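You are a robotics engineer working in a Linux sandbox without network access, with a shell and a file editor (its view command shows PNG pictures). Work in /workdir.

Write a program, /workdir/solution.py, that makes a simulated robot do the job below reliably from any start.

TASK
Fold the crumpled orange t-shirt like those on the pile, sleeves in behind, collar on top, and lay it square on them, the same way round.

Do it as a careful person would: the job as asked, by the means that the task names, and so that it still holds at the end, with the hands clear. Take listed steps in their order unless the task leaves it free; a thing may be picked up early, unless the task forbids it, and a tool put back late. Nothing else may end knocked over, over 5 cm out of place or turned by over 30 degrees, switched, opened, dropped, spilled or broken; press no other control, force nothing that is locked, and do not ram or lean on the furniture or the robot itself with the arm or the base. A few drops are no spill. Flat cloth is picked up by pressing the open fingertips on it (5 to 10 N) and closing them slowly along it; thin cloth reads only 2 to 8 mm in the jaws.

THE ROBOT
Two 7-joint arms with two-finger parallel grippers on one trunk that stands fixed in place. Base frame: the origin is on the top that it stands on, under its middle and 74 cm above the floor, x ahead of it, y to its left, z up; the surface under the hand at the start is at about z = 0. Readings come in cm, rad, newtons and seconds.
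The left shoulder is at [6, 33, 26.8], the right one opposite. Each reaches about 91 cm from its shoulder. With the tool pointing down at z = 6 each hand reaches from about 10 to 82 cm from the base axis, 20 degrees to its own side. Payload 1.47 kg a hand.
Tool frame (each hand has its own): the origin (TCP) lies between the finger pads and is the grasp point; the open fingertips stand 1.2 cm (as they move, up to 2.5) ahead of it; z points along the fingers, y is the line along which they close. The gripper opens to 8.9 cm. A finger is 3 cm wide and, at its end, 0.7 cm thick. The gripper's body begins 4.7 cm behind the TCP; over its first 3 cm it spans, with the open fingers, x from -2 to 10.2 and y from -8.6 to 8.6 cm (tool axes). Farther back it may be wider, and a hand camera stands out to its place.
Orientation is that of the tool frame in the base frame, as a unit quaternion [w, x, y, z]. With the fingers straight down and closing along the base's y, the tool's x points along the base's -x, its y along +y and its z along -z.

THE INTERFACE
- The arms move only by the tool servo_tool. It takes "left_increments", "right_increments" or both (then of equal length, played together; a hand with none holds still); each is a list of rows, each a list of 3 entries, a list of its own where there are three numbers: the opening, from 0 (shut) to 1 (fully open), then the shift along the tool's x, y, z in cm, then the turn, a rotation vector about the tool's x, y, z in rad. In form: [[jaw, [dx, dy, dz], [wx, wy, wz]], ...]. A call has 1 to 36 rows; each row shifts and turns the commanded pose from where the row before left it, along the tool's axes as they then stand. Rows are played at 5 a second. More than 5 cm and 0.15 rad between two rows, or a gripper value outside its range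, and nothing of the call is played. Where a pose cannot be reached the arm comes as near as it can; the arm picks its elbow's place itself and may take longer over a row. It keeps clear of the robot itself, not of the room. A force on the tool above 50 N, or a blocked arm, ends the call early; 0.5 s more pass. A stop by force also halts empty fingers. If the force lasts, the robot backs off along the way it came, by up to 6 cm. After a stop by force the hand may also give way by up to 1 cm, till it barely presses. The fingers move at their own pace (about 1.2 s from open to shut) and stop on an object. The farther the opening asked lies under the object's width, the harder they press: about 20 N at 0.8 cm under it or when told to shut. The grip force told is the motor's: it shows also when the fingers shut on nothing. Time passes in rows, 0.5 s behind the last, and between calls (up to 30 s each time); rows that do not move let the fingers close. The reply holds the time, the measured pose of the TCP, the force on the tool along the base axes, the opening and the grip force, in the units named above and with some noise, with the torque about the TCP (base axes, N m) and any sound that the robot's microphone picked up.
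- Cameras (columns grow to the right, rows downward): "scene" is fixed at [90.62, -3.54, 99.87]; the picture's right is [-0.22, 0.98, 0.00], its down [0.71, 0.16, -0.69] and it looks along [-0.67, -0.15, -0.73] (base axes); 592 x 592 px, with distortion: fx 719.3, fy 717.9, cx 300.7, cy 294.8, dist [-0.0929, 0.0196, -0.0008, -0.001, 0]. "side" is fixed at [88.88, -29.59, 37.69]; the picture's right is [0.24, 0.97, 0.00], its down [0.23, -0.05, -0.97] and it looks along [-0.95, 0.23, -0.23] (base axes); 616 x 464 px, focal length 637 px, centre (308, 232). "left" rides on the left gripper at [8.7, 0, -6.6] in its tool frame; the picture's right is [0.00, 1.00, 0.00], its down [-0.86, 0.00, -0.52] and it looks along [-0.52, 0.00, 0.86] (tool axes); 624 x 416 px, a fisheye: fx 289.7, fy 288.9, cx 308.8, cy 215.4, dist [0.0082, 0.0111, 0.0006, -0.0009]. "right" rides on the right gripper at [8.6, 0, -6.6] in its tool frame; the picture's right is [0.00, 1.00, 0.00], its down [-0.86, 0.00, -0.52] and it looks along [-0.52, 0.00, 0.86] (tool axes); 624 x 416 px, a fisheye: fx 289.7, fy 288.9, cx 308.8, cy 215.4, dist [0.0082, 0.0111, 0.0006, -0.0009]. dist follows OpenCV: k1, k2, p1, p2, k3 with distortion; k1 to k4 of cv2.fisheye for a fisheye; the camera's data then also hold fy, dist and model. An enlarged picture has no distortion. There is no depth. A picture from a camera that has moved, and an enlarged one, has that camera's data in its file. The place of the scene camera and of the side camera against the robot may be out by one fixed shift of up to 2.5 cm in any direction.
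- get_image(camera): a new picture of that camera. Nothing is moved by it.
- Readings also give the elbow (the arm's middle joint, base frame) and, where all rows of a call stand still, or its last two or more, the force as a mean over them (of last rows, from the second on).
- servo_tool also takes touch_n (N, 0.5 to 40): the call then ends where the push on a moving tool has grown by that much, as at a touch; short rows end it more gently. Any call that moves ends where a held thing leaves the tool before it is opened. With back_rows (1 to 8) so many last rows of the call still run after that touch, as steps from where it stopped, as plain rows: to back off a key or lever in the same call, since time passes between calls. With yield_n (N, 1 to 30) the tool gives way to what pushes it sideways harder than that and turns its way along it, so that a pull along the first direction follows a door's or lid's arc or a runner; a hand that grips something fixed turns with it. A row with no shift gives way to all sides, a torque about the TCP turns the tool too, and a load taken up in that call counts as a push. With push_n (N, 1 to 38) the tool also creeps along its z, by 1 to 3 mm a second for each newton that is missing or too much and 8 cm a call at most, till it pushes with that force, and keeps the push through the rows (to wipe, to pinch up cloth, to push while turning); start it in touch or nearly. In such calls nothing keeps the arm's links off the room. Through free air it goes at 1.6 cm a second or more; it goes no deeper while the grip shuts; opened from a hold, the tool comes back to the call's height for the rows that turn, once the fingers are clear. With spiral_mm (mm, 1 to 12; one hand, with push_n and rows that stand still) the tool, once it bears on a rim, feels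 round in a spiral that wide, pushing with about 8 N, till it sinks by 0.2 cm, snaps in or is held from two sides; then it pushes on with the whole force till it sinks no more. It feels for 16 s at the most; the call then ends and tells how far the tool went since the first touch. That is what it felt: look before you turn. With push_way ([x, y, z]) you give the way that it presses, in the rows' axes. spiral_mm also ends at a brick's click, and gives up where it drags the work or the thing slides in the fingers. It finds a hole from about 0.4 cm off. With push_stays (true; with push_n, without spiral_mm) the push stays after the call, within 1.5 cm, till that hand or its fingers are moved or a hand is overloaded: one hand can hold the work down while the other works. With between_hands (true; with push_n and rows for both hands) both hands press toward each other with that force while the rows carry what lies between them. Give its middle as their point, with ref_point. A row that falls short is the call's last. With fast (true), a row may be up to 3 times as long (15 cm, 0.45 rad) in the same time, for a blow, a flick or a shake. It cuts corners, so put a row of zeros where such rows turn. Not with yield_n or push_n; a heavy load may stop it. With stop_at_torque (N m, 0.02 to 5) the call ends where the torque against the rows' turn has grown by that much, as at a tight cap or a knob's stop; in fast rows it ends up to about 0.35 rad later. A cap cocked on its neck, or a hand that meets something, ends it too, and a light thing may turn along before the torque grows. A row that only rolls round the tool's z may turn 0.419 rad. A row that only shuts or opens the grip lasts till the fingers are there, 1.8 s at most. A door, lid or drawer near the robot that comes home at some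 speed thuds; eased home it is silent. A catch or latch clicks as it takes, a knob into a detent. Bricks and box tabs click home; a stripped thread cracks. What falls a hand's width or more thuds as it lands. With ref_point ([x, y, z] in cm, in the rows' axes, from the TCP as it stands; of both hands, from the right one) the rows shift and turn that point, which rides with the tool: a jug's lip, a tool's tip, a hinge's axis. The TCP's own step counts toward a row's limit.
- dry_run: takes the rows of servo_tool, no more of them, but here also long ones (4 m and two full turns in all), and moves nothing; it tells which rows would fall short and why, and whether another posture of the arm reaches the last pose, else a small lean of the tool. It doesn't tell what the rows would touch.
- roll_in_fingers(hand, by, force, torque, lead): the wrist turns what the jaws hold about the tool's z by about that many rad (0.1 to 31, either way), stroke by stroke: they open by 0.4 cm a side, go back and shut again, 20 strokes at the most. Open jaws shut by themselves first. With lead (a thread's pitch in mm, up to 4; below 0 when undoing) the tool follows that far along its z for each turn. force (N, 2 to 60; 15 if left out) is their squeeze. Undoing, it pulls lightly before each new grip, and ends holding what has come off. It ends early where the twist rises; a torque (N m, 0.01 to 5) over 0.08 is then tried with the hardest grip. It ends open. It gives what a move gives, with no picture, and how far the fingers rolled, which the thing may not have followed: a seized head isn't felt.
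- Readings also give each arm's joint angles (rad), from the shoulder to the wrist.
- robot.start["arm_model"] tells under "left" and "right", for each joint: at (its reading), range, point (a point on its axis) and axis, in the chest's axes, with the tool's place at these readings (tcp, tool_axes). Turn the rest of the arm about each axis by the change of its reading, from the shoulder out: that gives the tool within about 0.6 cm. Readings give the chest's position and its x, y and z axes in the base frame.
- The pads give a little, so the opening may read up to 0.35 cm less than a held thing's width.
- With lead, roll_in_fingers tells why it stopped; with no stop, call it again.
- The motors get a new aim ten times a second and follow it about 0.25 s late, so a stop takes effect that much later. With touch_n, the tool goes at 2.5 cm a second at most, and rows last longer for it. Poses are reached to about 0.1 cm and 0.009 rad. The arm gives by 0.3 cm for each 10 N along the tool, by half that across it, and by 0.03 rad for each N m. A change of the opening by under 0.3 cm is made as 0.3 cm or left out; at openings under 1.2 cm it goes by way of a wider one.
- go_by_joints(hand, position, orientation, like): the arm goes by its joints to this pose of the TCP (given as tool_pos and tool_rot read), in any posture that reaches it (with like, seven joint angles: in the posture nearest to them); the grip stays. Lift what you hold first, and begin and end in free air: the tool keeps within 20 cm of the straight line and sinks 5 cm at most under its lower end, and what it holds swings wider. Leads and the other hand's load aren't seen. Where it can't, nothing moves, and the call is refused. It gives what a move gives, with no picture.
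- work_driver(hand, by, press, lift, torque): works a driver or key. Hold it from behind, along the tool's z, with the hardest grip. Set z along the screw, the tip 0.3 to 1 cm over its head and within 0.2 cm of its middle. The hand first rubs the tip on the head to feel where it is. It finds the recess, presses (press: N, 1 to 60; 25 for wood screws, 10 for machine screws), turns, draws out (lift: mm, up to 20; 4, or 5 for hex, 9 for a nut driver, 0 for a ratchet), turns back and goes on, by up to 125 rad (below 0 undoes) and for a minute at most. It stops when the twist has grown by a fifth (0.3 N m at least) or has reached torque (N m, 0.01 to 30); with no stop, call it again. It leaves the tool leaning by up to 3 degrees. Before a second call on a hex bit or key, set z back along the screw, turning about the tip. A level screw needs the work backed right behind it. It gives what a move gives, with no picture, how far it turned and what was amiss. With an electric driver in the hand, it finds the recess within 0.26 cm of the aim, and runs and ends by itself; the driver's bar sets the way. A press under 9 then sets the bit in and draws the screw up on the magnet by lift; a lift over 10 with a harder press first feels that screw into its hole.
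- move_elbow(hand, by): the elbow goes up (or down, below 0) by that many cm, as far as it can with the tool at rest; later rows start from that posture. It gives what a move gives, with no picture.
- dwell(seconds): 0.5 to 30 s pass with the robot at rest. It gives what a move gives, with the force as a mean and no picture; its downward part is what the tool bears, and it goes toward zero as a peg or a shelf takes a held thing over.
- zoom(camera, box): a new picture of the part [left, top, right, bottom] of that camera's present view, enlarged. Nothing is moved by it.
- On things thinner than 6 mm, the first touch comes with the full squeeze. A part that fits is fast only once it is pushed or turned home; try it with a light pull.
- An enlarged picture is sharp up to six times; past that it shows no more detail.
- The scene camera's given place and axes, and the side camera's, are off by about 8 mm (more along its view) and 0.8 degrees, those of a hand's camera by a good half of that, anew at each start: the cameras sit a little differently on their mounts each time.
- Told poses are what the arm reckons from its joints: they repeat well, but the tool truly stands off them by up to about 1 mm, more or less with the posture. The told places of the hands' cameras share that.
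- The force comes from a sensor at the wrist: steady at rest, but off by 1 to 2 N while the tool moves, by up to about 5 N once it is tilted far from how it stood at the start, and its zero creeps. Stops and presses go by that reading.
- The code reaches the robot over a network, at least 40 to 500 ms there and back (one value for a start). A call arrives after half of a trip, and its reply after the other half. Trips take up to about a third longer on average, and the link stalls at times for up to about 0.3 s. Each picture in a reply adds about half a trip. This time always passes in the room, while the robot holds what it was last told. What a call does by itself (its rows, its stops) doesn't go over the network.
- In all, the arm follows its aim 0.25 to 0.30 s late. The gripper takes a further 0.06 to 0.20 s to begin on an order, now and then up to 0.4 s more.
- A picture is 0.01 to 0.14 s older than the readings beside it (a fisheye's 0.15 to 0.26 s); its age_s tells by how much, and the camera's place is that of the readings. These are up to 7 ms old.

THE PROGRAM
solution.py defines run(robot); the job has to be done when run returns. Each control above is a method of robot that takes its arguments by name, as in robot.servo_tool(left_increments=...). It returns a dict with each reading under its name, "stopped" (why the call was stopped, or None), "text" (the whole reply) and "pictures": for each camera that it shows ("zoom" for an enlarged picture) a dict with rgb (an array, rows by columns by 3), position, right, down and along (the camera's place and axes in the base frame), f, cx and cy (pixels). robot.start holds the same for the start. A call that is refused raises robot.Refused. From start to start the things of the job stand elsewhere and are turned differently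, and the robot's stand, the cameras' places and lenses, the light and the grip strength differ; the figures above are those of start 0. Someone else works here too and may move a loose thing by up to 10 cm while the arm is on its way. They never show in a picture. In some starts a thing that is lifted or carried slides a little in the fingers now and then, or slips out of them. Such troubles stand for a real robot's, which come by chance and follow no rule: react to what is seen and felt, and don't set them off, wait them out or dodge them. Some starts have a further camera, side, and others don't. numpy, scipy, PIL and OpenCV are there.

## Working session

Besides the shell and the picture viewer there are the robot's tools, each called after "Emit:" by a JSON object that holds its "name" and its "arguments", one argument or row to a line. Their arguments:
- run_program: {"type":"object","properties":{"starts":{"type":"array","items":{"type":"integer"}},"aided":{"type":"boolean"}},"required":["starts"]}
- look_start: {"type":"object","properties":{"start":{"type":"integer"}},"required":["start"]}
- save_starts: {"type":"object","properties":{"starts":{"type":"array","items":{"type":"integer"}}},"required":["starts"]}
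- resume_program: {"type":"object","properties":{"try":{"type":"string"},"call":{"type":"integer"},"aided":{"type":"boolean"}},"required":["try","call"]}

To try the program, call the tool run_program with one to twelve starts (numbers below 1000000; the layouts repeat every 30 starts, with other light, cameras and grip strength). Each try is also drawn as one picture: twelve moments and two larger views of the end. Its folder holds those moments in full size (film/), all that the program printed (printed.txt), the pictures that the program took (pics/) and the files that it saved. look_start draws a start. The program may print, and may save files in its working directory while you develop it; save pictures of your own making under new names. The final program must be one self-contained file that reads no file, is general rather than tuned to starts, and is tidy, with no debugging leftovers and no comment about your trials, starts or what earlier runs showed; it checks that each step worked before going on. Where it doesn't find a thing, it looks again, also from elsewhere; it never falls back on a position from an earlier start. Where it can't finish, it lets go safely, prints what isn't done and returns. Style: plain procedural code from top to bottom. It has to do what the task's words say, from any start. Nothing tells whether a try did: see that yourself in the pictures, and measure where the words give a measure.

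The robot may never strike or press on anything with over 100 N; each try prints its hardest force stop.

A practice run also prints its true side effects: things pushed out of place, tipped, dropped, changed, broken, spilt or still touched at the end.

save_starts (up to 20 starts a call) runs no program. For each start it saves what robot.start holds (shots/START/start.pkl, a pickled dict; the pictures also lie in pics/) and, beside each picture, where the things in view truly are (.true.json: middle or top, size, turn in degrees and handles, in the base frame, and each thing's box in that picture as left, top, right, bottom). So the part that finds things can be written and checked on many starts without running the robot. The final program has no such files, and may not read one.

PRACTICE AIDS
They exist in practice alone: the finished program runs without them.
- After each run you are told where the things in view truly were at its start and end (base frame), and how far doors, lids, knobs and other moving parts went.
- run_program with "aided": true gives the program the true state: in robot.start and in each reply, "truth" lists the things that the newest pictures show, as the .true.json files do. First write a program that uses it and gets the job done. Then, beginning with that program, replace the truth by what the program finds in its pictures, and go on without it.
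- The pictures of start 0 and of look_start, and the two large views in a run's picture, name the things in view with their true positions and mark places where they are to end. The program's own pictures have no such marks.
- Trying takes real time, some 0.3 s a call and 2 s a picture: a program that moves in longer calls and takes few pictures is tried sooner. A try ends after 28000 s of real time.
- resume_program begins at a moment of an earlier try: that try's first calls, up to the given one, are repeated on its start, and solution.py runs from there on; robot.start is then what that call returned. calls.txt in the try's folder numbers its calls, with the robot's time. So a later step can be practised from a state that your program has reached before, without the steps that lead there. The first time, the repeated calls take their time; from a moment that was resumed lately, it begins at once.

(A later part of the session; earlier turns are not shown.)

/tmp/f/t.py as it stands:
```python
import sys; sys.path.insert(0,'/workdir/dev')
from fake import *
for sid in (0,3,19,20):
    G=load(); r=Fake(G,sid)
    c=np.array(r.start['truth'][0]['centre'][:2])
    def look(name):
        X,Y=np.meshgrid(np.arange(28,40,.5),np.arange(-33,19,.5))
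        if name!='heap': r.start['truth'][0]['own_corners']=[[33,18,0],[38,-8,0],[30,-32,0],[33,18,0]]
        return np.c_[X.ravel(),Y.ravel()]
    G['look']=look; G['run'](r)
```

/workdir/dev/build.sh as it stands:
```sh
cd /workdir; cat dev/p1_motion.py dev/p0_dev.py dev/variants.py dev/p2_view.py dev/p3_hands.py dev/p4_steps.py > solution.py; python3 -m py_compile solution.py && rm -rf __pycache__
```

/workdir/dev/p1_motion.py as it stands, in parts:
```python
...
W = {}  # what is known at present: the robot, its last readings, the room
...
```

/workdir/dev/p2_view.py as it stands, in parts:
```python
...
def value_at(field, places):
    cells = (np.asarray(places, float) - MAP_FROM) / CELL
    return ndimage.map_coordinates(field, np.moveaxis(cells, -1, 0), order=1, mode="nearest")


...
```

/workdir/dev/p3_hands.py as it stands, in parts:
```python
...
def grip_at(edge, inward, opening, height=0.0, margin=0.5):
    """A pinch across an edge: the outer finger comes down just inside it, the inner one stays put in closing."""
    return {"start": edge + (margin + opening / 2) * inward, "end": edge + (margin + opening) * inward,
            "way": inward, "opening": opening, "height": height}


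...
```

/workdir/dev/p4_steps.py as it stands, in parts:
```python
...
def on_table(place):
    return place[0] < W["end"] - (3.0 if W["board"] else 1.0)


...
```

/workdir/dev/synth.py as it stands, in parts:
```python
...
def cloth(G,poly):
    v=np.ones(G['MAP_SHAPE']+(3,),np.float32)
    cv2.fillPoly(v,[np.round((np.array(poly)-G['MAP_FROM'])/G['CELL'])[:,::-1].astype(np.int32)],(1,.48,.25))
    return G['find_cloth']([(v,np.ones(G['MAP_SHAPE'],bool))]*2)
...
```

```bash
cd /workdir; cat dev/p4_steps.py
```

```text
def begin(robot):
    """Notes the robot's state and turns the hands toward the table, well back from anything ahead."""
    W.update(robot=robot, now=robot.start, walls=[-18, 200], things=np.array([[200, 0, 0, 1.0]]))
    W.update(held=[], missed=[], turned=None, hem_holds=0, stage="open")
    W["jaw"] = {hand: min(1.0, robot.start[hand + "_finger_gap"] / FULL_OPENING) for hand in HANDS}
    learn_arms(robot.start)
    move({"left": changed(pose_of("left"), xy=(36, 16), z=33, jaw=1),
          "right": changed(pose_of("right"), xy=(36, min(-22, pose_of("right")[1])), z=33, jaw=1)}, step=9, fast=True)
    move({hand: changed(pose_of(hand), yaw=LOOK[hand][3]) for hand in HANDS}, step=14, turn=24, fast=True)


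def note_things(pile, clutter):
    """Keeps the pile and the clutter in mind, as obstacles and as the bounds of the room for folding."""
    W["pile"], W["clutter"] = pile, clutter
    stack = [np.r_[pile["middle"] + a * pile["along"] + b * normal(pile["along"]), 0, pile["top"]]
             for a in (-8, 0, 8) for b in (-7, 0, 7)]
    W["things"] = np.array(stack + [np.r_[place, z, 3.5] for place in clutter for z in (4, 11)])
    y, radius = W["things"][:, 1], W["things"][:, 3] + 0.5 + 0.3 * W["things"][:, 2]
    W["span"] = (y + radius)[y < 0].max(initial=-45), (y - radius)[y > 0].min(initial=45)


def survey():
    """Finds the end of the table, the clutter and the pile. False if there is no pile to be seen."""
    views = look()
    W["end"], W["board"] = find_table_end(views)
    W["walls"] = [-200, W["end"]] if W["board"] else [-18, 200]
    log("end", W["end"], W["board"])  #DEV
    cloth = np.any([orange(view) & seen for view, seen in views], 0) & (PLACES[..., 0] < W["end"] - 1)
    places = sorted((PLACES[part].mean(0) for part in blobs(cloth, 40)), key=lambda place: -abs(place[1]))
    for place in places + [np.array(spot, float) for spot in ((30, 38), (30, -38), (5, -58), (5, 58))]:
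        pile = look_at_pile(place)
        if pile and np.linalg.norm(pile["middle"] - place) > 9:
            pile = look_at_pile(pile["middle"])
        if pile:
            note_things(dict(pile, **pile["rough"], top=pile["top"] + 1), find_clutter(views))
            return True
        go_look()
    return False


def middle_for(width):
    """The y nearest to the robot's middle at which something that wide lies clear of the pile and the clutter."""
    low, high = W["span"][0] + width / 2, W["span"][1] - width / 2
    return min(max(0, low), high) if W["pile"]["middle"][1] > 0 else max(min(0, high), low)


def on_table(place):
    return place[0] < W["end"] - (3.0 if W["board"] else 1.0)


def draw_out(cloth, corners):
    """Lifts the shirt by its most jutting corner so that it hangs free, and lays it out lengthwise."""
    x, high = min(W["end"] - 15, 37), min(W["span"][1] - 5, 17)
    spots = [(6 * share - 0.8 * np.linalg.norm(tip - cloth["middle"]), tip + 3.2 * inward, inward)
             for tip, inward, share in corners] + [(0, cloth["middle"], np.array([1.0, 0]))]
    tries = []
    for cost, place, inward in spots:
        for hand, start, end in (("right", high, -38), ("left", -28, high)):
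            for k, turn in enumerate((0, 45, -45, 90)):
                grip = grip_round(place, heading(bearing(inward) + turn), 5)
                stations = [[*(place + 4 * unit([x - place[0], 0])), 13, 0, 0, 0], [x, start, 56, 0, 0, 0],
                            [x - 1, (start + end) / 2, 28, 0, 0, 0], [x - 2, end, 2, 0, 0, 0]]
                tries.append((4 * cost + 0.2 * k + 2 * (hand == "left"), {hand: grip}, {hand: stations}))
    chosen = best_plan(tries)
    if chosen:
        if pinch(chosen) and carry(chosen, 0, 2):
            log("hanging", truth_now())  #DEV
            carry(chosen, 2)
        W["held"] = [pose_of(hand)[:2] for hand in chosen["grips"]]
        let_go(chosen["grips"])
    return chosen is not None


def level_stations(path, width, turn=0.0):
    """Stations for two level hands `width` apart, whose middle follows a path of (x, y, z, turn, wanted lean x)."""
    return {hand: [[*((x, y) + SIDE[hand] * width / 2 * heading(90 + angle)), z, turn + angle, lean, 0]
                   for x, y, z, angle, lean in path] for hand in HANDS}


def lifting_try(cost, grips, top):
    """A try at lifting the cloth by two grips, which turn about their middle till they are level at the top."""
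    left, right = (grips[hand]["end"] for hand in HANDS)
    turn, width = (90 - bearing(left - right) + 180) % 360 - 180, 0.96 * np.linalg.norm(left - right) - 1
    path = [(*((left + right) / 2 * (1 - share) + share * np.array(top[:2])), height * top[2], (turned - 1) * turn, lean)
            for share, turned, height, lean in ((0.12, 0.08, 0.25, 0), (0.55, 0.55, 0.65, 0), (1, 1, 1, -15))]
    return cost + max(abs(turn) - 100, 0) / 8, grips, level_stations(path, width, turn)


def hang_up(chosen):
    """Lifts the cloth and draws the hands apart until it is taut. Gives their distance, or None without a hold."""
    if not (pinch(chosen) and carry(chosen, 0)):
        let_go(HANDS)
        return None
    step = np.array([0, (54 - pose_of("left")[1] + pose_of("right")[1]) / 2, 0, 0, 0, 0, 0])
    if not W["slipped"] and step[1] > 0:
        move({hand: pose_of(hand) + SIDE[hand] * step for hand in HANDS}, step=0.5, touch_n=2.5)
    log("stretched", pose_of("left")[1] - pose_of("right")[1], truth_now())  #DEV
    return pose_of("left")[1] - pose_of("right")[1]


def lay_down(routes, wipe=(0, 0), **pace):
    move(routes, **pace)
    W["held"] = [pose_of(hand)[:2] for hand in HANDS]
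    let_go(HANDS, wipe)


def lay_short(width):
    """Lays down what hangs between the hands so that its lower part lies flat, and all of it within reach."""
    y = middle_for(width + 4)
    near = max(16, 6 + np.sqrt(max(20 ** 2 - max(33 - abs(y) - width / 2, 0) ** 2, 0)))
    far = min(W["end"] - (4.5 if W["board"] else 1), near + 33)
    path = [(far, y, 35, 0, -15), (near + 3, y, 38 - far + near, 0, 0), (near, y, 2, 0, 10)]
    lay_down(plan_on(level_stations(path, width - 1.2))["routes"])


def hang_by_corners(corners):
    """Hangs the shirt by a corner that was held last and the one that hung lowest, and lays it down again."""
    held = np.linspace(W["held"][0], W["held"][-1], 30)
    away = [np.linalg.norm(held - tip, axis=1).min() for tip, _, _ in corners]
    tries = []
    for i, (a, a_inward, a_share) in enumerate(corners):
        for k, (b, b_inward, b_share) in enumerate(corners):
            apart = np.linalg.norm(a - b)
            worth = max(away[i], away[k]) - min(away[i], away[k]) / 2 + 0.15 * apart - 40 * (a_share + b_share)
            top = (min(W["end"] - 6, 46), middle_for(apart + 4), 47)
            for turn in (0, 45, -45) if apart > 18 else ():
                way = heading(bearing(a - b) + 90 + turn)
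                grips = {"left": grip_round(a + 2.6 * a_inward, way, 4.5), "right": grip_round(b + 2.6 * b_inward, way, 4.5)}
                tries.append(lifting_try(abs(turn) / 60 - worth, grips, top))
    chosen = best_plan(tries)
    width = chosen and hang_up(chosen)
    if width:
        lay_short(width)
    return chosen is not None


def hem_grips(cloth, left, right, opening, height=0.0, margin=0.5):
    """Ways to pinch a hem just inside its two corners, square to it or aslant, as (cost, grips)."""
    along, grips = way_into(cloth, left, right), {}
    for hand, corner in zip(HANDS, (left, right)):
        out = SIDE[hand] * unit(left - right)
        inside = corner + 4 * along - 4 * out
        place = inside + (min(edge_along(cloth["depth"], inside, out), 6) - 1.9) * out
        edge = place - min(edge_along(cloth["depth"], place, -along), 7) * along
        if value_at(cloth["depth"], [inside])[0] < 0.3 or not on_table(edge + along):
            return []
        grips[hand] = grip_at(edge, along, opening, height, margin)
    inward = np.sign(normal(along) @ (right - left))
    return [(slant / 30, {hand: swivelled(grips[hand], SIDE[hand] * inward * slant) for hand in HANDS})
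            for slant in (0, 30, 55)]


def long_path():
    """The path of the hem's middle that lays the whole shirt out toward the robot."""
    top = np.array([W["end"] - 2.5 if W["board"] else W["end"] + 4, middle_for(SLEEVE_SPAN)])
    top[0] = min(top[0], 58)
    hem = np.array([max(top[0] - 44, P["hem x"]), 0.3 * top[1]])
    angle = bearing(top - hem)
    return [(*top, 43, angle, -15), (*(0.38 * top + 0.62 * hem), 17.5, angle, 0), (*hem, 2, angle, 0)]


def print_shows():
    """Whether the hands' cameras see the print on the part of the shirt that lies on the table already."""
    ahead = (PLACES[..., 0] > pose_of("left")[0]) & (np.abs(PLACES[..., 1]) < 16)
    views = [top_view(take_picture(hand), 0.5) for hand in HANDS]
    for view, seen in views: keep("face", show(view * seen[..., None])[100:350, 175:465])  #DEV
    areas = [(white_holes(view, orange(view) & seen) & ahead).sum() * CELL ** 2 for view, seen in views]
    log("face", areas, truth_now())  #DEV
    return max(areas) > 15


def turn_about(width, way):
    """Puts the hem down sideways, so that the hands can change corners. False if there is no room for that.

    `way` is the x of the direction in which the shirt lay from its hem when it was gripped, as the hands stand now."""
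    x, plans = min(W["end"] - (7 if W["board"] else 4), 49) - width / 2, []
    for sign, y in ((1, 2), (-1, -6)):
        turn = -90 * sign * np.sign(way)
        path = [(x + 4, 0, 40, 0, 0), (x + 2, y - 7 * sign, 47, turn / 2, 0), (x, y - 13 * sign, 40, turn, 0),
                (x, y - 12 * sign, 14, turn, 0), (x, y, 2, turn, 0)]
        plans.append(dict(plan_on(level_stations(path, width - 1.2)), sign=sign))
    chosen = min(plans, key=lambda each: each["cost"] - 0.5 * each["sign"])
    if chosen["room"] > 0.3:
        lay_down(chosen["routes"])
        out, ahead = unit(W["held"][1] - W["held"][0]), np.array([0, chosen["sign"]])
        W["turned"] = (W["held"][1] + 2 * out + ahead, W["held"][0] - 2 * out + ahead)
    return chosen["room"] > 0.3


def hang_by_hem(cloth, pairs):
    """Hangs the shirt by the corners of its hem and lays it out flat, if that brings its back on top.

    Each pair is (cost, the left hand's corner, the right hand's corner)."""
    path = long_path()
    top = (min(path[0][0], W["end"] - 1), path[0][1], 50)
    chosen = best_plan([lifting_try(cost + more, grips, top) for cost, left, right in pairs
                        for more, grips in hem_grips(cloth, left, right, P["hem"])])
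    width = chosen and hang_up(chosen)
    if width and (W["slipped"] or abs(width - 32) > 3.5):
        lay_short(width)
    elif width:
        W["hem_holds"] += 1
        routes = plan_on(level_stations(path, width - 0.6))["routes"]
        move({hand: routes[hand][:2] for hand in HANDS}, step=4)
        left, right = (chosen["grips"][hand] for hand in HANDS)
        if not (print_shows() and turn_about(width, -left["way"] @ normal(left["end"] - right["end"]))):
            lay_down({hand: routes[hand][2:] for hand in HANDS}, step=3)
    return chosen is not None


def hem_pairs(cloth, hems):
    """The ways to take the likely hems; those that should bring the shirt's back on top cost less."""
    pairs = []
    for misfit, a, b in hems:
        for left, right in ((a, b), (b, a)):
            flips = way_into(cloth, a, b) @ normal(left - right) > 0
            wrong = cloth["print"] > 70 and not flips or cloth["print"] < 45 and cloth["area"] > 1000 and flips
            pairs.append((4 * misfit + 4 * wrong, left, right))
    return pairs


def open_further(cloth, corners, hems):
    """Takes the next step toward a shirt that lies flat on its front."""
    turned, W["turned"] = W["turned"], None
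    if turned and hang_by_hem(cloth, [(0, *turned)]):
        return
    if W["hem_holds"] < 4 and hang_by_hem(cloth, hem_pairs(cloth, hems)):
        return
    W["hem_holds"] = 0
    corners = [corner for corner in corners if on_table(corner[0] + 2 * corner[1])]
    if not W["held"] or box_of(cloth["mask"])["length"] < 32 or not hang_by_corners(corners):
        draw_out(cloth, corners)


def fold(holds, line, way, drop, wipe):
    """Folds the cloth over a line, given by a place on it and the way across it, by one of the holds (cost, grips)."""
    tries = []
    for cost, grips in holds:
        stations = {}
        for hand, grip in grips.items():
            reach = (line - grip["end"]) @ way
            stations[hand] = [[*(grip["end"] + ahead * reach * way), 0.6 * drop + up * reach, 0, *(ahead / 2 * P["lean"] * way)]
                              for ahead, up in ((0.25, 0.55), (0.9, 0.8), (1.6, 0.55))]
            stations[hand].append([*(grip["end"] + (2 * reach - 0.4 * drop) * way), drop, 0, *(P["lean"] * way)])
        tries.append((cost, grips, stations))
    chosen = best_plan(tries)
    if chosen:
        if pinch(chosen):
            carry(chosen, 0, step=3)
        let_go(HANDS, wipe * way)
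    return chosen is not None


def fold_side(cloth, shirt, sign, at_hem, at_collar):
    """Folds one side in with its sleeve, over a line that lies so far from the middle at the hem and at the collar."""
    along, across = shirt["along"], sign * normal(shirt["along"])
    points = PLACES[cloth["mask"]]
    tip = points[np.argmax(points @ (across + 0.1 * along))]
    sleeve = tip - 4 * across - 0.8 * along
    hem = shirt["hem"] + (shirt["half"] - 4) * across + 4 * along
    hem = hem - (edge_along(cloth["depth"], hem, -along) - 2.0) * along
    grips = [grip_at(place + edge_along(cloth["depth"], place, across) * across, -across, opening)
             for place, opening in ((sleeve, P["sleeve"]), (hem, P["corner"]))]
    holds = [(0, dict(zip(hands, grips))) for hands in (HANDS[::sign], HANDS[::-sign])]
    return fold(holds, shirt["hem"] + at_hem * across, -sign * normal(unit(shirt["length"] * along + (at_collar - at_hem) * across)), P["drop"], P["wipe"])


def first_fold(cloth, shirt):
    """How far from the middle the left side's fold runs at the hem and at the collar; None unless it is neat."""
    across, along = normal(shirt["along"]), shirt["along"]
    shirt["hem"] = shirt["hem"] + (extent(cloth, shirt["hem"], along) - shirt["length"]) * along
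    shirt["hem"] = shirt["hem"] - (np.median(side_edges(cloth, shirt, -1, BODY_ROWS)) - shirt["half"]) * across
    rows = np.arange(3, shirt["length"] - 5, 2)
    edges = side_edges(cloth, shirt, 1, rows)
    line = np.polyfit(rows, edges, 1)
    ends = np.polyval(line, [0, shirt["length"]])
    log("  first fold", ends.round(1), edges.round(1).tolist(), side_edges(cloth, shirt, -1, BODY_ROWS).round(1).tolist())  #DEV
    straight = np.abs(np.polyval(line, rows) - edges).max() < 1.3 * P["lax"]
    return ends if straight and np.abs(ends - FOLDED[0] / 2).max() < 2.5 * P["lax"] else None


def fold_in_half(cloth, strip):
    way = -strip["along"] if P["collar first"] else strip["along"]
    end, out = strip["middle"] - strip["length"] / 2 * way, strip["width"] / 2 * normal(way) * np.sign(way[0])
    line = end + (P["collar half"] if P["collar first"] else strip["length"] - P["collar half"]) * way
    return fold(hem_grips(cloth, end + out, end - out, P["half"], 0.3, P["half margin"]), line, way, P["half drop"], P["half wipe"])


def put_on_pile(cloth, packet):
    """Lifts the folded shirt by its fold and lays it on the pile, collar half up. False if it can't be taken."""
    pile, along = W["pile"], packet["along"] * (-1 if P["collar first"] else 1)
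    edge = packet["middle"] - edge_along(cloth["depth"], packet["middle"], -along) * along
    grip = grip_at(edge, along, P["packet"], 0.6, P["packet margin"])
    free = FOLDED[1] - P["packet margin"] - P["packet"]
    collar, back = pile["middle"] + FOLDED[1] / 2 * pile["along"], -pile["along"]
    least, tries = (bearing(-back if P["collar first"] else back) - bearing(along) + 180) % 360 - 180, []
    for hand in HANDS:
        for turn in (least, least - 360 * np.sign(least)):
            high = pile["top"] + free + 5
            hang = grip["end"] + 0.75 * free * along
            hang[0] = max(hang[0], 24)
            via = np.array([34, (hang[1] + collar[1]) / 2])
            stations = [[*(grip["end"] + 0.1 * free * along), 0.55 * free, 0, 0, 0], [*hang, high, 0, 0, 0],
                        [*via, high, 0.6 * turn, 0, 0], [*(collar - P["over"] * back), high, turn, 0, 0]]
            stations += [[*(collar + ahead * free * back), pile["top"] + 3.5 + up * free, turn, *(lean * P["lay lean"] * back)]
                         for ahead, up, lean in ((0.15, 0.8, 0.4), (0.6, 0.4, 0.8), (0.99, 0, 1))]
            tries.append((abs(turn) / 180 + np.linalg.norm(collar - foot(hand)) / 40, {hand: grip}, {hand: stations}))
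    chosen = best_plan(tries)
    if chosen is None:
        return False
    if pinch(chosen) and carry(chosen, 0, 4, step=4):
        W["now"] = W["robot"].dwell(seconds=0.6)
        log("over pile", truth_now())  #DEV
        take_picture("side" if "side" in W["robot"].start["pictures"] else "scene")  #DEV
        if carry(chosen, 4, step=2.5):
            move({hand: raised(pose_of(hand), -3) for hand in chosen["grips"]}, step=0.4, touch_n=2)
            log("on pile", truth_now())  #DEV
    let_go(chosen["grips"], P["packet wipe"] * back)
    return True


def fits(box, width, length):
    return abs(box["width"] - width) < 2.2 * P["lax"] and abs(box["length"] - length) < 2.2 * P["lax"] and box["fill"] > 0.85


def next_step(cloth):
    """Checks what the last step has left, and takes the step that follows from it. True once the shirt is put away."""
    stage, shirt = W["stage"], W.get("shirt")
    box = box_of(cloth["mask"], shirt and shirt["along"])
    if stage == "halved" and (fits(box, *FOLDED) or P.get("force") and box["length"] < 30):
        if P.get("pile look", 1):  #DEV
          pile = look_at_pile(W["pile"]["middle"])
          if pile:
            note_things(pile, W["clutter"])
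          go_look()
        put_on_pile(cloth, box)
        go_look()
        look_at_pile(W["pile"]["middle"])
        return True
    if stage in ("both sides", "halved") and fits(box, FOLDED[0], shirt["length"]) and fold_in_half(cloth, box):
        W["stage"] = "halved"
        return False
    ends = first_fold(cloth, shirt) if stage in ("one side", "both sides") and box["width"] > 28 else None
    if ends is not None:
        at_collar = np.clip(ends[1], FOLDED[0] - ends[1] - 0.5, FOLDED[0] - ends[1] + 1)
        if fold_side(cloth, shirt, -1, at_collar - P["taper"], at_collar):
            W["stage"] = "both sides"
            return False
    if stage != "open" and P.get("strict", 1) and cloth["area"] < 1340:  #DEV
        return True  #DEV
    corners = find_corners(cloth)
    hems = [hem for hem in find_hems(cloth, corners) if hem[0] < 2.5]
    log("  hems", [(round(m, 1), a.round().tolist(), b.round().tolist()) for m, a, b in find_hems(cloth, corners)[:2]], "corners", [(t.round().tolist(), round(s, 2)) for t, _, s in corners])  #DEV
    W["stage"] = "open"
    W["shirt"] = measure_flat(cloth, *hems[0][1:]) if hems and (cloth["print"] < 6 or P.get("any face")) else None
    if W["shirt"] and fold_side(cloth, W["shirt"], 1, FOLDED[0] / 2 + 0.2 - P["taper"], FOLDED[0] / 2 + 0.2):
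        W.update(stage="one side", held=[], hem_holds=0)
    else:
        open_further(cloth, corners, hems)
    return False


def run(robot):
    if not dev_setup(robot):  #DEV
      begin(Counting(robot))
      if not survey():
        print("Not done: the pile of folded shirts was not found.")
        return
    for _ in range(P["steps"]):
        views = look()
        cloth = find_cloth(views)
        dev_look(views, cloth)  #DEV
        if cloth and next_step(cloth):
            break
    go_look()
    dev_end()  #DEV
```

```bash
cd /workdir; python3 - <<'EOF'
s=open('dev/p4_steps.py').read()
s=s.replace('''def on_table(place):
    return place[0] < W["end"] - (3.0 if W["board"] else 1.0)
''','''def out_of_bounds(place):
    """How far a place lies past where the fingers can press on the table."""
    return max(0.0, place[0] - W["end"] + (3.0 if W["board"] else 1.0))
''')
s=s.replace('''        if value_at(cloth["depth"], [inside])[0] < 0.3 or not on_table(edge + along):
            return []
        grips[hand] = grip_at(edge, along, opening, height, margin)''','''        farther = out_of_bounds(edge + margin * along) / max(-along[0], 0.2)
        if value_at(cloth["depth"], [inside])[0] < 0.3 or farther > 3.5:
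            return []
        grips[hand] = grip_at(edge, along, opening, height, margin + farther)''')
s=s.replace("if on_table(corner[0] + 2 * corner[1])]","if not out_of_bounds(corner[0] + 2 * corner[1])]")
open('dev/p4_steps.py','w').write(s)
EOF
sh dev/build.sh; cat dev/variants.py | cut -c1-300 ; cat /tmp/t.py; timeout 300 python3 /tmp/t.py 009_start27 1 2>&1 | tail -30
```

```text
STATE = b'gAJ9cQAoWAMAAABhcm1xAX1xAihYBAAAAGxlZnRxA31xBChYBAAAAGF4ZXNxBWNudW1weS5fY29yZS5tdWx0aWFycmF5Cl9yZWNvbnN0cnVjdApxBmNudW1weQpuZGFycmF5CnEHSwCFcQhjX2NvZGVjcwplbmNvZGUKcQlYAQAAAGJxClgGAAAAbGF0aW4xcQuGcQxScQ2HcQ5ScQ8oSwFLB0sDhnEQY251bXB5CmR0eXBlCnERWAIAAABmOHESiYiHcRNScRQoSwNYAQAAADxxFU5OTkr///
RESUME = {'any face': 1, 'steps': 2, 'force': 1, 'pile look': 0, 'end look': 0, 'by time': {195.2: {}, 196.3: {'collar first': 0, 'half margin': -0.9, 'half': 3.6, 'packet margin': -1.3, 'packet': 3.9, 'lay lean': 45, 'half wipe': 3.5}}}
import sys,os,numpy as np
sys.path.insert(0,'/workdir/dev'); import fake,off
os.makedirs('/tmp/f',exist_ok=True); os.chdir('/tmp/f'); os.system('rm -f log.txt')
G=fake.load(); r=fake.Fake(G,int(sys.argv[1].split('start')[-1].split('_')[0])%30)
n,a,b=off.pairs('/workdir/runs/'+sys.argv[1])[int(sys.argv[2])]; r.pics={'left':a,'right':b,'scene':a}
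G2=fake.load(); r2=fake.Fake(G2,27); G2['log']=lambda *a:None; G2['begin'](r2); G2['go_look'](); r.now=r.start=dict(r2.now,truth=r.start['truth'])
G['RESUME']['steps']=1; G['run'](r); os.system('grep -v "\]     " log.txt | cut -c1-260')
/tmp/t.py:7: SyntaxWarning: invalid escape sequence '\]'
  G['RESUME']['steps']=1; G['run'](r); os.system('grep -v "\]     " log.txt | cut -c1-260')
[  6.3    0] P {'margin': 0.5, 'closing': 3, 'release': 0.45, 'sleeve': 4.2, 'hem': 3.4, 'half': 3.2, 'packet': 3.8, 'lean': 25, 'bend': 0.3, 'drop': 2.0, 'slack': 3.0, 'wipe': 2.5, 'flat': 0.8, 'lax': 1.4, 'over': 1.0, 'lay lean': 0, 'steps': 1, 'hem x': 11.0
[  6.3    0]   back 5.0 it0 bend 0.0 
[  7.6    0] LOOK 1 both_sides area 860 print 14 call 90 {'middle': [29.72, -1.32], 'along': [1.0, 0.07], 'width': 22.07, 'length': 43.67, 'fill': 0.89} {'own_corners': [[35.8, -6.4, 0.6], [33.9, -11.4, 0.2], [29.3, -6.3, 0.1], [33.0, -23.9, 0.7]], 'neck': [27
[  7.6    1]   plan ['left', 'right'] room 2.0 cost 3.7 it7 bend 17.4 Ljoints 2.0@7 tilts [10, 9]
[  7.6    1]   plan ['left', 'right'] room 0.2 cost 9.0 it3 bend 23.2 Lreach 1.3@1 Ljoints 1.5@7 Lself 1.2@7 Lmast 0.2@7 Lwalls 0.7@7 Rself 1.5@7 Rmast 1.5@7 Rwalls 1.3@6 = 0.9@3 tilts [10, 18]
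[  7.6    3]   plan ['left', 'right'] room 2.0 cost 6.3 it6 bend 23.5 Lmast 2.2@7 Rjoints 2.0@7 Rself 2.0@7 tilts [15, 0]
[ 20.7    3]   plan release 1.4 it1 bend 1.2 Ljoints 1.7@2 Rmast 1.4@2
[ 22.8    3]   back 4.0 it0 bend 0.0 
```

```bash
cd /workdir; cat dev/synth.py; cat dev/state.py; timeout 500 python3 dev/synth.py f 2>&1 | tail -60
```

```text
import sys,os,time,numpy as np,cv2
sys.path.insert(0,'/workdir/dev'); import fake
os.makedirs('/tmp/f',exist_ok=True); os.chdir('/tmp/f')
LAY={'A32':(0,50.8,False,(30.7,32.1),None),'A42':(13,50.8,False,(30.7,42.1),None),'B53':(5,53.7,True,(4.3,-52.1),(17.5,26.75)),'B58':(4,58.3,True,(9.3,-52.1),(22.7,30.5)),'B63':(6,63.6,True,(14.3,-57.1),(28.5,25.5)),'B63b':(19,63.6,True,(14.3,-52.1),(28.7,31.7))}
def layout(sid):
    s=sid%30; return 'B53' if s in(5,12) else 'B58' if s in (4,11,17,22) else 'B63' if s in (6,9,18,19,20,25) else 'A42' if s in (13,14,15,16,24,26,29) else 'A32'
def setup(name,quiet=False):
    G=fake.load(); W=G['W']; sid,end,board,pile,bk=LAY[name]
    G['log']=(lambda *a: print('     ',*a) if (str(a[0]).startswith(('  plan','  back','  pile','  fl','  fi','  hems')) and not quiet and not (str(a[0]).startswith('  back') and float(a[0].split()[1])>2)) else None); G["keep"]=lambda *a:None; W["kept"]=0; G['truth_now']=lambda:''
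    r=fake.Fake(G,sid); G['begin'](r); W['end']=end; W['board']=board; W['walls']=[-200,end] if board else [-18,200]
    cl=np.mgrid[bk[0]+3:47:6j,bk[1]+3:41:3j].reshape(2,-1).T if bk else np.zeros((0,2))
    G['note_things']({'middle':np.array(pile),'along':np.array([1.,0])*(1 if board else -1),'width':21.5,'length':24.4,'top':4.1},cl)
    G['go_look'](); return G,W,r
def cloth(G,poly):
    v=np.ones(G['MAP_SHAPE']+(3,),np.float32)
    cv2.fillPoly(v,[np.round((np.array(poly)-G['MAP_FROM'])/G['CELL'])[:,::-1].astype(np.int32)],(1,.48,.25))
    return G['find_cloth']([(v,np.ones(G['MAP_SHAPE'],bool))]*2)
H=[(16.4,3),(16.4,27.3),(19.5,26.2),(24.3,34.7),(15.2,41),(5.9,45.2)]
def shape(G,origin,along,left,right,v0=3):
    side=lambda f:H if not f else [(9.6+(v0-3)/35,v0),(10.8,43),(5.9,45.2)]
    pts=side(left)+[(0,43.3)]+[(-u,v) for u,v in side(right)[::-1]]
    return cloth(G,np.array(origin)+np.array(pts)@np.array([G['normal'](along),along],float))
if __name__=='__main__':
  for name in sys.argv[2:] or LAY:
    G,W,r=setup(name); print(name,W['span']); what=sys.argv[1]; G['P']['strict']=0
    def t(label,f):
        t0=time.time(); a=W['now']['time']; r.worst=0; ok=f(); G['go_look'](); print('  ',label,ok,W['stage'],'cpu %.1f sim %.1f miss %.1f'%(time.time()-t0,W['now']['time']-a,r.worst))
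    path=G['long_path'](); al=G['heading'](path[2][3]); o=np.array(path[2][:2])-3.5*al
    G['look_at_pile']=lambda p:None
    if 'f' in what:
        for k,c in enumerate((shape(G,o,al,0,0),shape(G,o,al,1,0),shape(G,o,al,1,1),shape(G,o+43.2*al,-al,1,1,21.6))): t('fold%d'%k,lambda:G['next_step'](c))
    def hem(c,show):
        G['print_shows']=lambda:show; W['stage']='open'; W['hem_holds']=0
        k=G['find_corners'](c); return G['open_further'](c,k,[h for h in G['find_hems'](c,k) if h[0]<2.5])
    if 'r' in what: t('relay',lambda:hem(shape(G,o,al,0,0),False))
    if 't' in what:
        y=G['middle_for'](54); e=min(W['end']-3,50)
        T=cloth(G,[(e,y-16.5),(e,y+16.5),(27,y+16.5),(23,y+26),(18,y+16),(18,y-16),(23,y-26),(27,y-16.5)])
        t('T',lambda:hem(T,False))
        for c0 in (T,shape(G,o,al,0,0)):
            t('turn',lambda:hem(c0,True)); a,b=W['turned']
            c=cloth(G,[a,b,b+[0,-22],a+[0,-22]]); t('repick',lambda:hem(c,False))
"""state.py TRY LOOKNO 'dict(...)' -> variants.py with the state at that look; prints the call to resume from."""
import sys,pickle,base64,numpy as np
d=f'/workdir/runs/{sys.argv[1]}'; W=pickle.load(open(f'{d}/state{int(sys.argv[2]):02d}.pkl','rb'))
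W['call']-=2
open('/workdir/dev/variants.py','w').write("STATE = %r\nRESUME = %r\n"%(base64.b64encode(pickle.dumps(W,protocol=2)),eval(sys.argv[3]) if len(sys.argv)>3 else {}))
L=open(d+'/calls.txt').read().split('\n'); print('call',W['call'],W['stage'],[l for l in L if l and abs(int(l.split()[0])-W['call'])<3])
        first fold [ 9.8 11. ] [10.0, 9.8, 9.9, 10.0, 10.1, 10.3, 10.1, 10.2, 10.3, 10.4, 10.6, 10.4, 10.5, 10.6, 10.7, 10.9, 10.7, 10.8] [16.7, 16.6, 16.5, 16.6, 16.5, 16.6, 16.5, 16.6, 16.6]
        plan ['right', 'left'] room 3.0 cost 0.1 it1 bend 0.1  tilts [0, 0]
        plan release 2.6 it0 bend 0.0 
   fold1 False both sides cpu 0.3 sim 15.1 miss 0.1
        plan ['left', 'right'] room -0.8 cost 8.1 it1 bend 4.3 Ljoints 1.6@6 Lwalls -0.8@2 Rself -0.5@7 Rmast -0.5@7 Rwalls -0.4@2 = 1.8@1 tilts [8, 5]
        plan ['left', 'right'] room 0.6 cost 7.0 it3 bend 11.1 Lreach 1.9@1 Lwalls 1.1@2 Rreach 2.2@7 Rself 1.7@7 Rmast 0.6@7 Rwalls 1.2@2 tilts [23, 21]
        plan ['left', 'right'] room -1.0 cost 10.4 it1 bend 1.7 Lwalls -1.0@2 Rself 2.2@7 Rwalls -1.0@2 = 0.6@6 tilts [17, 16]
        plan release 0.1 it0 bend 0.0 Rself 2.2@0 Rmast 0.1@2
   fold2 False halved cpu 3.1 sim 21.1 miss 0.7
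        plan ['right'] room 4.8 cost 1.5 it0 bend 0.0  tilts [0]
        plan release 5.0 it0 bend 0.0 
   fold3 True halved cpu 0.4 sim 27.3 miss 0.0
B58 (np.float64(-40.5), np.float64(26.2))
        hems [(np.float64(0.5), [11.0, -16.0], [11.0, 16.0]), (np.float64(3.5), [43.0, -24.0], [11.0, -16.0])] corners [([43.0, 24.0], np.float64(0.29)), ([11.0, 16.0], np.float64(0.29)), ([11.0, -16.0], np.float64(0.29)), ([43.0, -24.0], np.float64(0.3)), ([35.0, 20.0], np.float64(0.37)), ([35.0, -20.0], np.float64(0.37)), ([54.0, -6.0], np.float64(0.38)), ([54.0, 6.0], np.float64(0.38))]
        flat? area 1480 length 42.0 sleeves [24.2 24.2] left [16.7 16.7 16.7 16.7 16.7 16.7 16.7 16.7 16.7 17.9 16.7] right [16.7 16.7 16.7 16.7 16.7 16.7 16.7 16.7 16.7 17.9 16.7]
        plan ['left', 'right'] room 2.9 cost 0.2 it1 bend 0.0  tilts [0, 0]
        plan release 2.5 it0 bend 0.0 
   fold0 False one side cpu 0.3 sim 15.7 miss 0.2
        first fold [ 9.7 11. ] [9.7, 9.9, 9.9, 9.9, 9.9, 10.2, 10.2, 10.2, 10.2, 10.4, 10.4, 10.4, 10.4, 10.7, 10.7, 10.7, 10.7, 10.9] [16.7, 16.7, 16.7, 16.7, 16.7, 16.7, 16.7, 16.7, 16.7]
        plan ['right', 'left'] room 2.3 cost 1.4 it0 bend 0.0  tilts [0, 0]
        plan release 2.1 it2 bend 0.3 Lmast 2.1@2
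   fold1 False both sides cpu 0.4 sim 15.3 miss 0.5
        plan ['left', 'right'] room 2.8 cost 0.5 it1 bend 0.6  tilts [0, 0]
        plan release 3.0 it0 bend 0.0 
   fold2 False halved cpu 0.4 sim 19.3 miss 0.0
        plan ['right'] room 4.7 cost 1.6 it0 bend 0.0  tilts [0]
        plan release 5.0 it0 bend 0.0 
   fold3 True halved cpu 0.4 sim 27.1 miss 0.1
B63 (np.float64(-45.0), np.float64(21.2))
        hems [(np.float64(0.5), [15.0, 15.0], [13.0, -17.0]), (np.float64(3.3), [44.0, -28.0], [13.0, -17.0])] corners [([13.0, -17.0], np.float64(0.28)), ([15.0, 15.0], np.float64(0.28)), ([47.0, 21.0], np.float64(0.29)), ([44.0, -28.0], np.float64(0.29)), ([35.0, -22.0], np.float64(0.35)), ([56.0, 2.0], np.float64(0.39)), ([39.0, 17.0], np.float64(0.39)), ([55.0, -9.0], np.float64(0.4))]
        flat? area 1474 length 42.1 sleeves [24.3 24.4] left [16.4 16.5 16.4 16.6 16.5 16.6 16.5 16.6 16.5 17.8 16.5] right [16.5 16.4 16.5 16.6 16.5 16.6 16.4 16.5 16.4 18.  16.6]
        plan ['left', 'right'] room 2.5 cost 1.0 it0 bend 0.0  tilts [0, 0]
        plan release 2.0 it3 bend 3.3 Rself 2.0@2
   fold0 False one side cpu 0.5 sim 17.1 miss 0.3
        first fold [ 9.6 11.2] [9.9, 9.8, 9.9, 10.0, 9.9, 10.1, 10.2, 10.1, 10.3, 10.4, 10.6, 10.5, 10.6, 10.8, 10.7, 10.8, 11.0, 10.9] [16.6, 16.4, 16.5, 16.6, 16.5, 16.6, 16.4, 16.5, 16.4]
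        plan ['right', 'left'] room 3.4 cost 0.0 it0 bend 0.0  tilts [0, 0]
        plan release 4.2 it0 bend 0.0 
   fold1 False both sides cpu 0.3 sim 15.1 miss 0.2
        plan ['left', 'right'] room 2.9 cost 0.3 it1 bend 0.2  tilts [0, 0]
        plan release 1.7 it1 bend 0.1 Rjoints 1.7@2
   fold2 False halved cpu 0.5 sim 19.3 miss 0.0
        plan ['right'] room 4.9 cost 1.8 it0 bend 0.0  tilts [0]
        plan release 5.0 it0 bend 0.0 
   fold3 True halved cpu 0.4 sim 26.9 miss 0.0
B63b (np.float64(-40.5), np.float64(27.400000000000002))
        hems [(np.float64(0.5), [14.0, -16.0], [14.0, 16.0]), (np.float64(3.5), [45.0, -24.0], [14.0, -16.0])] corners [([45.0, 24.0], np.float64(0.29)), ([14.0, 16.0], np.float64(0.29)), ([14.0, -16.0], np.float64(0.29)), ([45.0, -24.0], np.float64(0.3)), ([37.0, 20.0], np.float64(0.37)), ([37.0, -20.0], np.float64(0.37)), ([56.0, -6.0], np.float64(0.38)), ([56.0, 6.0], np.float64(0.38))]
        flat? area 1480 length 42.0 sleeves [24.2 24.2] left [16.7 16.7 16.7 16.7 16.7 16.7 16.7 16.7 16.7 17.9 16.7] right [16.7 16.7 16.7 16.7 16.7 16.7 16.7 16.7 16.7 17.9 16.7]
        plan ['left', 'right'] room 2.7 cost 0.6 it1 bend 0.0  tilts [0, 0]
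        plan release 3.0 it2 bend 0.1 
   fold0 False one side cpu 0.4 sim 15.7 miss 0.4
        first fold [ 9.7 11. ] [9.7, 9.9, 9.9, 9.9, 9.9, 10.2, 10.2, 10.2, 10.2, 10.4, 10.4, 10.4, 10.4, 10.7, 10.7, 10.7, 10.7, 10.9] [16.7, 16.7, 16.7, 16.7, 16.7, 16.7, 16.7, 16.7, 16.7]
        plan ['right', 'left'] room 4.2 cost 0.1 it0 bend 0.0  tilts [0, 0]
        plan release 2.4 it1 bend 0.0 
   fold1 False both sides cpu 0.3 sim 16.5 miss 0.5
        plan ['left', 'right'] room 3.0 cost 0.1 it1 bend 0.3  tilts [0, 0]
        plan release 2.2 it1 bend 0.1 Rjoints 2.2@2
   fold2 False halved cpu 0.5 sim 19.3 miss 0.0
        plan ['right'] room 4.9 cost 1.7 it0 bend 0.0  tilts [0]
        plan release 5.0 it0 bend 0.0 
   fold3 True halved cpu 0.4 sim 27.1 miss 0.0
```

Emit:
{"name": "resume_program", "arguments": {
  "try": "009_start27",
  "call": 87,
  "aided": true
}}

```text
start 27: the program ran to its end; ended at 265 s after 34 calls; force stops 0; side effects: none; picture: runs/010_start27/film.png
truly, at the start (base frame, cm): orange t-shirt middle [30.7, -9.5, 2.6], its own corners (two of the hem, then the upper outer ends) [[35.8, -6.4, 0.6], [33.9, -11.4, 0.2], [29.3, -6.3, 0.1], [33.0, -23.9, 0.7]], the middle of its top edge [27.3, -13.9, 0.2], 20% lying open
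truly, at the end (base frame, cm): orange t-shirt middle [28.3, 32.1, 6.2], its own corners (two of the hem, then the upper outer ends) [[23.6, 35.8, 6.9], [23.1, 27.6, 6.5], [24.2, 30.4, 8.2], [17.8, 37.5, 2.0]], the middle of its top edge [19.7, 31.6, 7.2], 24% lying open
```

Emit:
{"name": "resume_program", "arguments": {
  "try": "009_start27",
  "call": 89,
  "aided": true
}}

```text
start 27: the program ran to its end; ended at 271 s after 34 calls; force stops 0; side effects: none; picture: runs/011_start27/film.png
truly, at the start (base frame, cm): orange t-shirt middle [30.7, -9.5, 2.6], its own corners (two of the hem, then the upper outer ends) [[35.8, -6.4, 0.6], [33.9, -11.4, 0.2], [29.3, -6.3, 0.1], [33.0, -23.9, 0.7]], the middle of its top edge [27.3, -13.9, 0.2], 20% lying open
truly, at the end (base frame, cm): orange t-shirt middle [28.3, 30.7, 6.8], its own corners (two of the hem, then the upper outer ends) [[19.2, 36.2, 4.0], [25.4, 26.4, 4.8], [18.6, 21.8, 3.4], [20.1, 34.9, 8.4]], the middle of its top edge [23.2, 33.6, 4.7], 20% lying open
```

```bash
cd /workdir; ls -lt --time-style=full-iso runs | head -5
```

```text
total 136
drwxr-xr-x 4 agent agent 4096 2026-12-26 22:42:05.230109175 +0000 011_start27
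drwxr-xr-x 4 agent agent 4096 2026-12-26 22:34:29.622092523 +0000 010_start27
drwxr-xr-x 4 agent agent 4096 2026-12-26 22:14:54.174049561 +0000 009_start27
drwxr-xr-x 4 agent agent 4096 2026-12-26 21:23:57.901937857 +0000 008_start27
```

View /workdir/runs/010_start27/film.png

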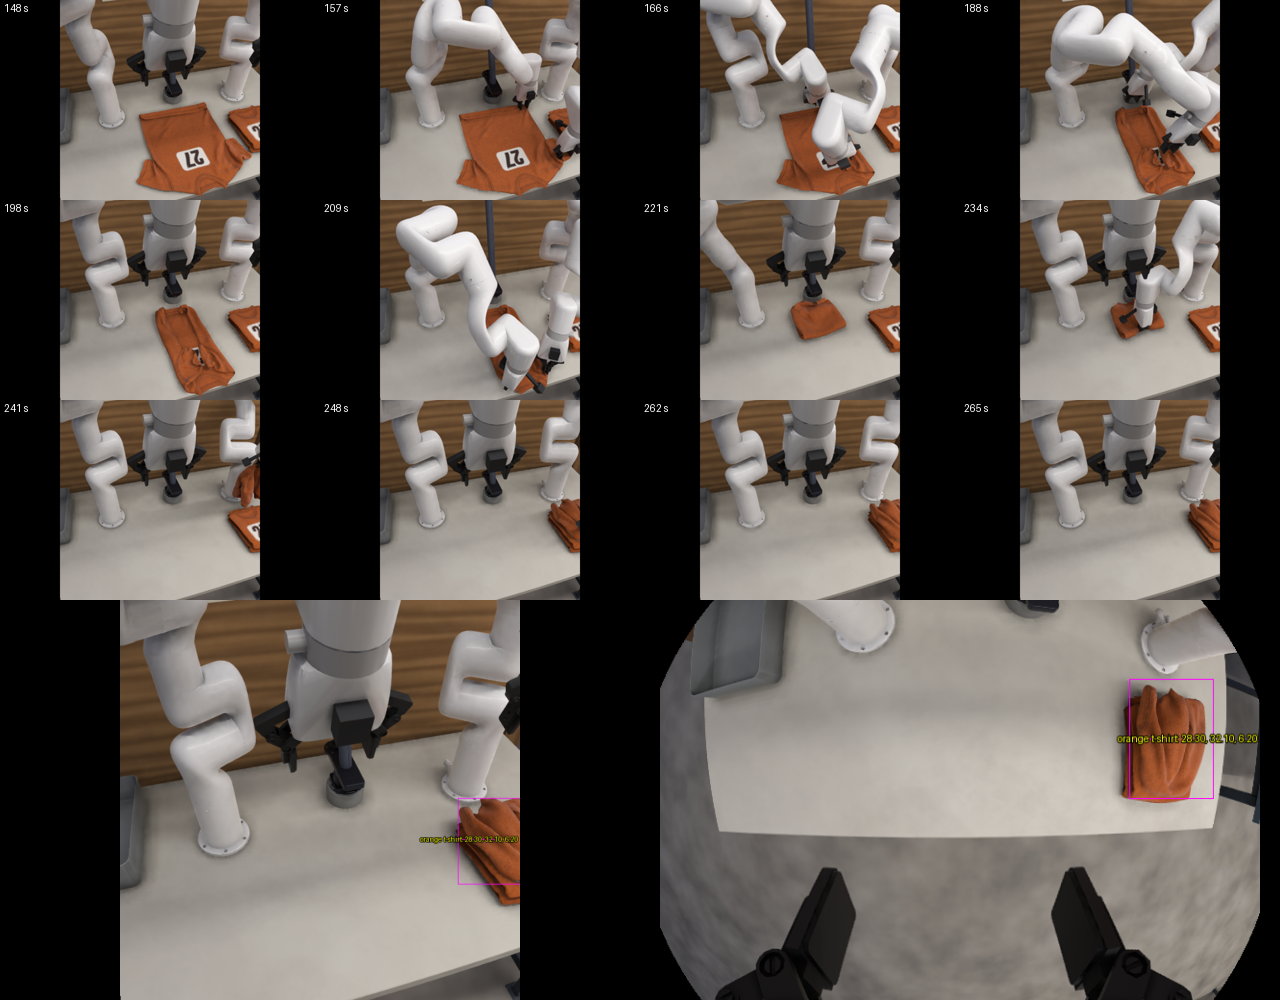

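```bash
cd /workdir; ls runs/010_start27 runs/010_start27/pics runs/010_start27/film; cut -c1-330 runs/010_start27/log.txt
```

```text
runs/010_start27:
calls.txt
film
film.png
log.txt
pics
printed.txt
solution.py
state01.pkl
state02.pkl
v01_both_sides.png
v02_halved.png
v03_pile.png

runs/010_start27/film:
00_148s.png
01_157s.png
02_166s.png
03_188s.png
04_198s.png
05_209s.png
06_221s.png
07_234s.png
08_241s.png
09_248s.png
10_262s.png
11_265s.png

runs/010_start27/pics:
118_left.json
118_left.png
119_right.json
119_right.png
132_left.json
132_left.png
133_right.json
133_right.png
141_scene.json
141_scene.png
142_scene.json
142_scene.png
145_scene.json
145_scene.png
150_left.json
150_left.png
154_left.json
154_left.png
[195.2  206] P {'margin': 0.5, 'closing': 3, 'release': 0.45, 'sleeve': 4.2, 'hem': 3.4, 'half': 3.2, 'packet': 3.8, 'lean': 25, 'bend': 0.3, 'drop': 2.0, 'slack': 3.0, 'wipe': 2.5, 'flat': 0.8, 'lax': 1.4, 'over': 1.0, 'lay lean': 0, 'steps': 2, 'hem x': 11.0, 'corner': 2.8, 'taper': 1.2, 'collar first': 1, 'collar half': 24.2,
[195.2  206]   back 5.0 it0 bend 0.0 
[196.8  208]     l [36.0, 15.0, 43.5, 0.2, 15.9, -0.1] g8.87 F[-0.2, -0.6, 0.1] r [36.0, -15.0, 43.5, 359.9, 16.1, 0.1] g8.84 F[0.1, 0.4, 0.3]
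[196.8  212] LOOK 1 both_sides area 862 print 14 call 90 {'middle': [29.74, -1.35], 'along': [1.0, 0.07], 'width': 22.08, 'length': 43.73, 'fill': 0.89} {'own_corners': [[12.4, 1.2, 2.4], [10.7, -7.5, 2.0], [40.7, -3.5, 1.5], [43.3, 3.3, 2.5]], 'neck': [50.8, 0.3, 0.2], 'top_z': 5.2, 'lies_open': 0.49, 'centre': [29.8, -1.6, 0.9
[196.8  213]   plan ['left', 'right'] room 2.3 cost 6.4 it7 bend 48.0  tilts [23, 15]
[196.8  214]   plan ['left', 'right'] room -0.4 cost 10.1 it3 bend 23.3 Ljoints 1.7@7 Lmast 0.2@7 Lwalls -0.4@7 Rself 2.0@7 Rmast 1.1@7 Rwalls 1.8@7 = 0.9@3 tilts [11, 18]
[196.8  215]   plan ['left', 'right'] room 2.0 cost 6.0 it6 bend 21.1 Lmast 2.0@7 tilts [21, 2]
[204.1  221]     l [46.6, 8.9, 10.1, -30.7, -20.5, 8.1] g3.16 F[0.2, 0.9, -0.2] r [47.9, -8.7, 10.1, 219.2, 4.4, 0.2] g3.19 F[0.1, 0.3, 0.1]
[205.7  225]     l [46.8, 9.0, 1.7, -30.9, -18.1, 10.7] g3.16 F[0.1, 0.9, -0.1] r [47.9, -8.9, 1.2, 219.2, 2.1, 2.1] g3.19 F[0.0, 0.1, 0.0]
[207.3  234]     l [47.1, 8.9, 1.0, -30.9, -18.1, 10.7] g3.19 F[-0.1, 0.6, 1.5] r [47.9, -8.8, 0.4, 219.2, 2.0, 2.0] g3.19 F[0.2, 0.0, 2.0]
[209.5  254]     l [46.5, 7.5, 0.9, -30.8, -17.9, 10.9] g0.52 F[-0.4, 1.5, 6.0] r [47.1, -7.7, 0.4, 219.2, 1.7, 2.0] g0.35 F[-0.1, -1.3, 7.6]
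[214.3  334]     l [9.0, 5.1, 3.1, -31.1, 1.5, 9.1] g0.41 F[0.2, -0.1, 0.5] r [10.2, -10.3, 3.3, 219.3, -13.0, 2.4] g0.35 F[-0.1, 0.3, 1.3]
[214.3  334]   plan release -1.1 it1 bend 0.7 Lmast -1.1@2 Rmast 1.4@3
[216.8  372]     l [6.5, 4.8, 11.1, -31.0, 13.6, 12.2] g4.00 F[-0.1, -0.5, 0.4] r [7.8, -10.5, 11.3, 219.4, -10.0, 1.3] g3.97 F[0.3, -0.2, -0.2]
[216.8  372]   back 3.1 it0 bend 0.0 
[219.6  395]     l [36.0, 14.9, 43.5, 0.2, 15.9, -0.3] g8.87 F[0.0, -0.6, -0.2] r [36.1, -15.1, 43.5, 359.8, 16.2, -0.0] g8.87 F[0.4, 0.5, 0.2]
[224.0  442] LOOK 2 halved area 464 print 0 call 101 {'middle': [14.41, -2.71], 'along': [-0.09, 1.0], 'width': 22.83, 'length': 23.38, 'fill': 0.87} {'own_corners': [[11.5, 1.0, 2.3], [10.4, -7.2, 1.2], [12.3, -5.0, 1.1], [10.1, -1.6, 1.1]], 'neck': [7.7, -2.8, 4.9], 'top_z': 5.1, 'lies_open': 0.26, 'centre': [14.7, -2.8, 1.6]}
[224.0  442]   plan ['left'] room 2.9 cost 0.6 it1 bend 0.3  tilts [0]
[228.2  461]     l [23.2, -1.9, 10.4, 95.4, -0.6, -0.1] g3.80 F[-0.1, 0.1, -0.1] r [36.1, -15.0, 43.5, 360.0, 15.7, 0.1] g8.87 F[-0.1, 0.6, 0.0]
[229.8  474]     l [23.1, -2.0, 1.4, 95.2, 0.1, 0.3] g3.80 F[0.1, 0.0, 0.1]
[231.4  487]     l [23.2, -2.0, 0.5, 95.1, 0.1, 0.3] g3.80 F[-0.1, 0.0, 0.8]
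[233.5  506]     l [21.5, -2.3, 0.5, 95.4, -0.0, 0.5] g0.72 F[1.4, 0.1, 6.6]
[238.5  548]     l [18.1, 31.7, 28.1, 91.9, 29.1, -14.4] g0.64 F[-0.2, -1.0, -0.6]
[240.1  559] over pile {'own_corners': [[19.2, 37.1, 10.3], [19.4, 28.9, 7.0], [16.3, 31.7, 15.4], [18.8, 38.2, 7.0]], 'neck': [15.0, 33.5, 9.1], 'top_z': 29.9, 'lies_open': 0.11, 'centre': [17.7, 32.7, 17.4]}
[245.1  593]     l [38.1, 32.2, 7.4, 91.9, 0.2, 0.0] g0.61 F[-0.7, -0.2, 0.0]
[247.7  619]     l [38.1, 32.2, 5.1, 91.9, 0.2, 0.0] g0.61 F[-0.3, -0.1, 0.7]
[247.7  619]     !! stopped in row 8 (left hand): the force on the tool changed by as much as was asked; the commanded pose now lies on the row's line, as far along as th
[247.7  626] on pile {'own_corners': [[23.7, 35.8, 7.0], [23.5, 27.6, 6.7], [24.7, 30.4, 8.4], [18.0, 37.5, 2.0]], 'neck': [20.1, 31.6, 7.8], 'top_z': 10.3, 'lies_open': 0.23, 'centre': [28.5, 32.1, 6.1]}
[247.7  626]   plan release 5.0 it0 bend 0.0 
[250.8  653]     l [41.0, 32.3, 13.1, 91.9, -0.1, -0.1] g4.00 F[0.1, -0.1, -0.3]
[250.8  653]   back 4.9 it0 bend 0.0 
[253.4  661]     l [36.1, 15.1, 43.5, -0.1, 15.9, 0.1] g8.87 F[-0.2, -0.6, -0.3] r [36.0, -15.0, 43.5, 360.0, 15.7, 0.1] g8.87 F[-0.3, 0.5, 0.3]
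[253.4  661]   pile look 5.0 it0 bend 0.0  [33. 40. 37. 30. 14.  8.  1.]
[255.9  665]     l [33.2, 40.1, 37.1, 29.9, 14.3, 8.0] g8.87 F[-0.2, -0.7, -0.2] r [36.0, -15.0, 43.5, 360.0, 15.7, 0.1] g8.87 F[-0.2, 0.6, 0.5]
[260.3  673]     l [39.0, 30.1, 37.0, 30.3, 13.9, 7.9] g8.87 F[-0.4, -0.3, -0.1] r [36.0, -15.0, 43.5, 360.0, 15.7, 0.1] g8.87 F[0.0, 0.3, 0.4]
[261.9  678] pile None
[261.9  678]   back 5.0 it0 bend 0.0 
[265.1  681]     l [36.1, 15.0, 43.5, 0.2, 15.7, 0.1] g8.87 F[-0.2, -0.3, 0.1] r [36.0, -15.0, 43.5, 360.0, 16.3, 0.0] g8.87 F[-0.2, 0.7, 0.1]
```

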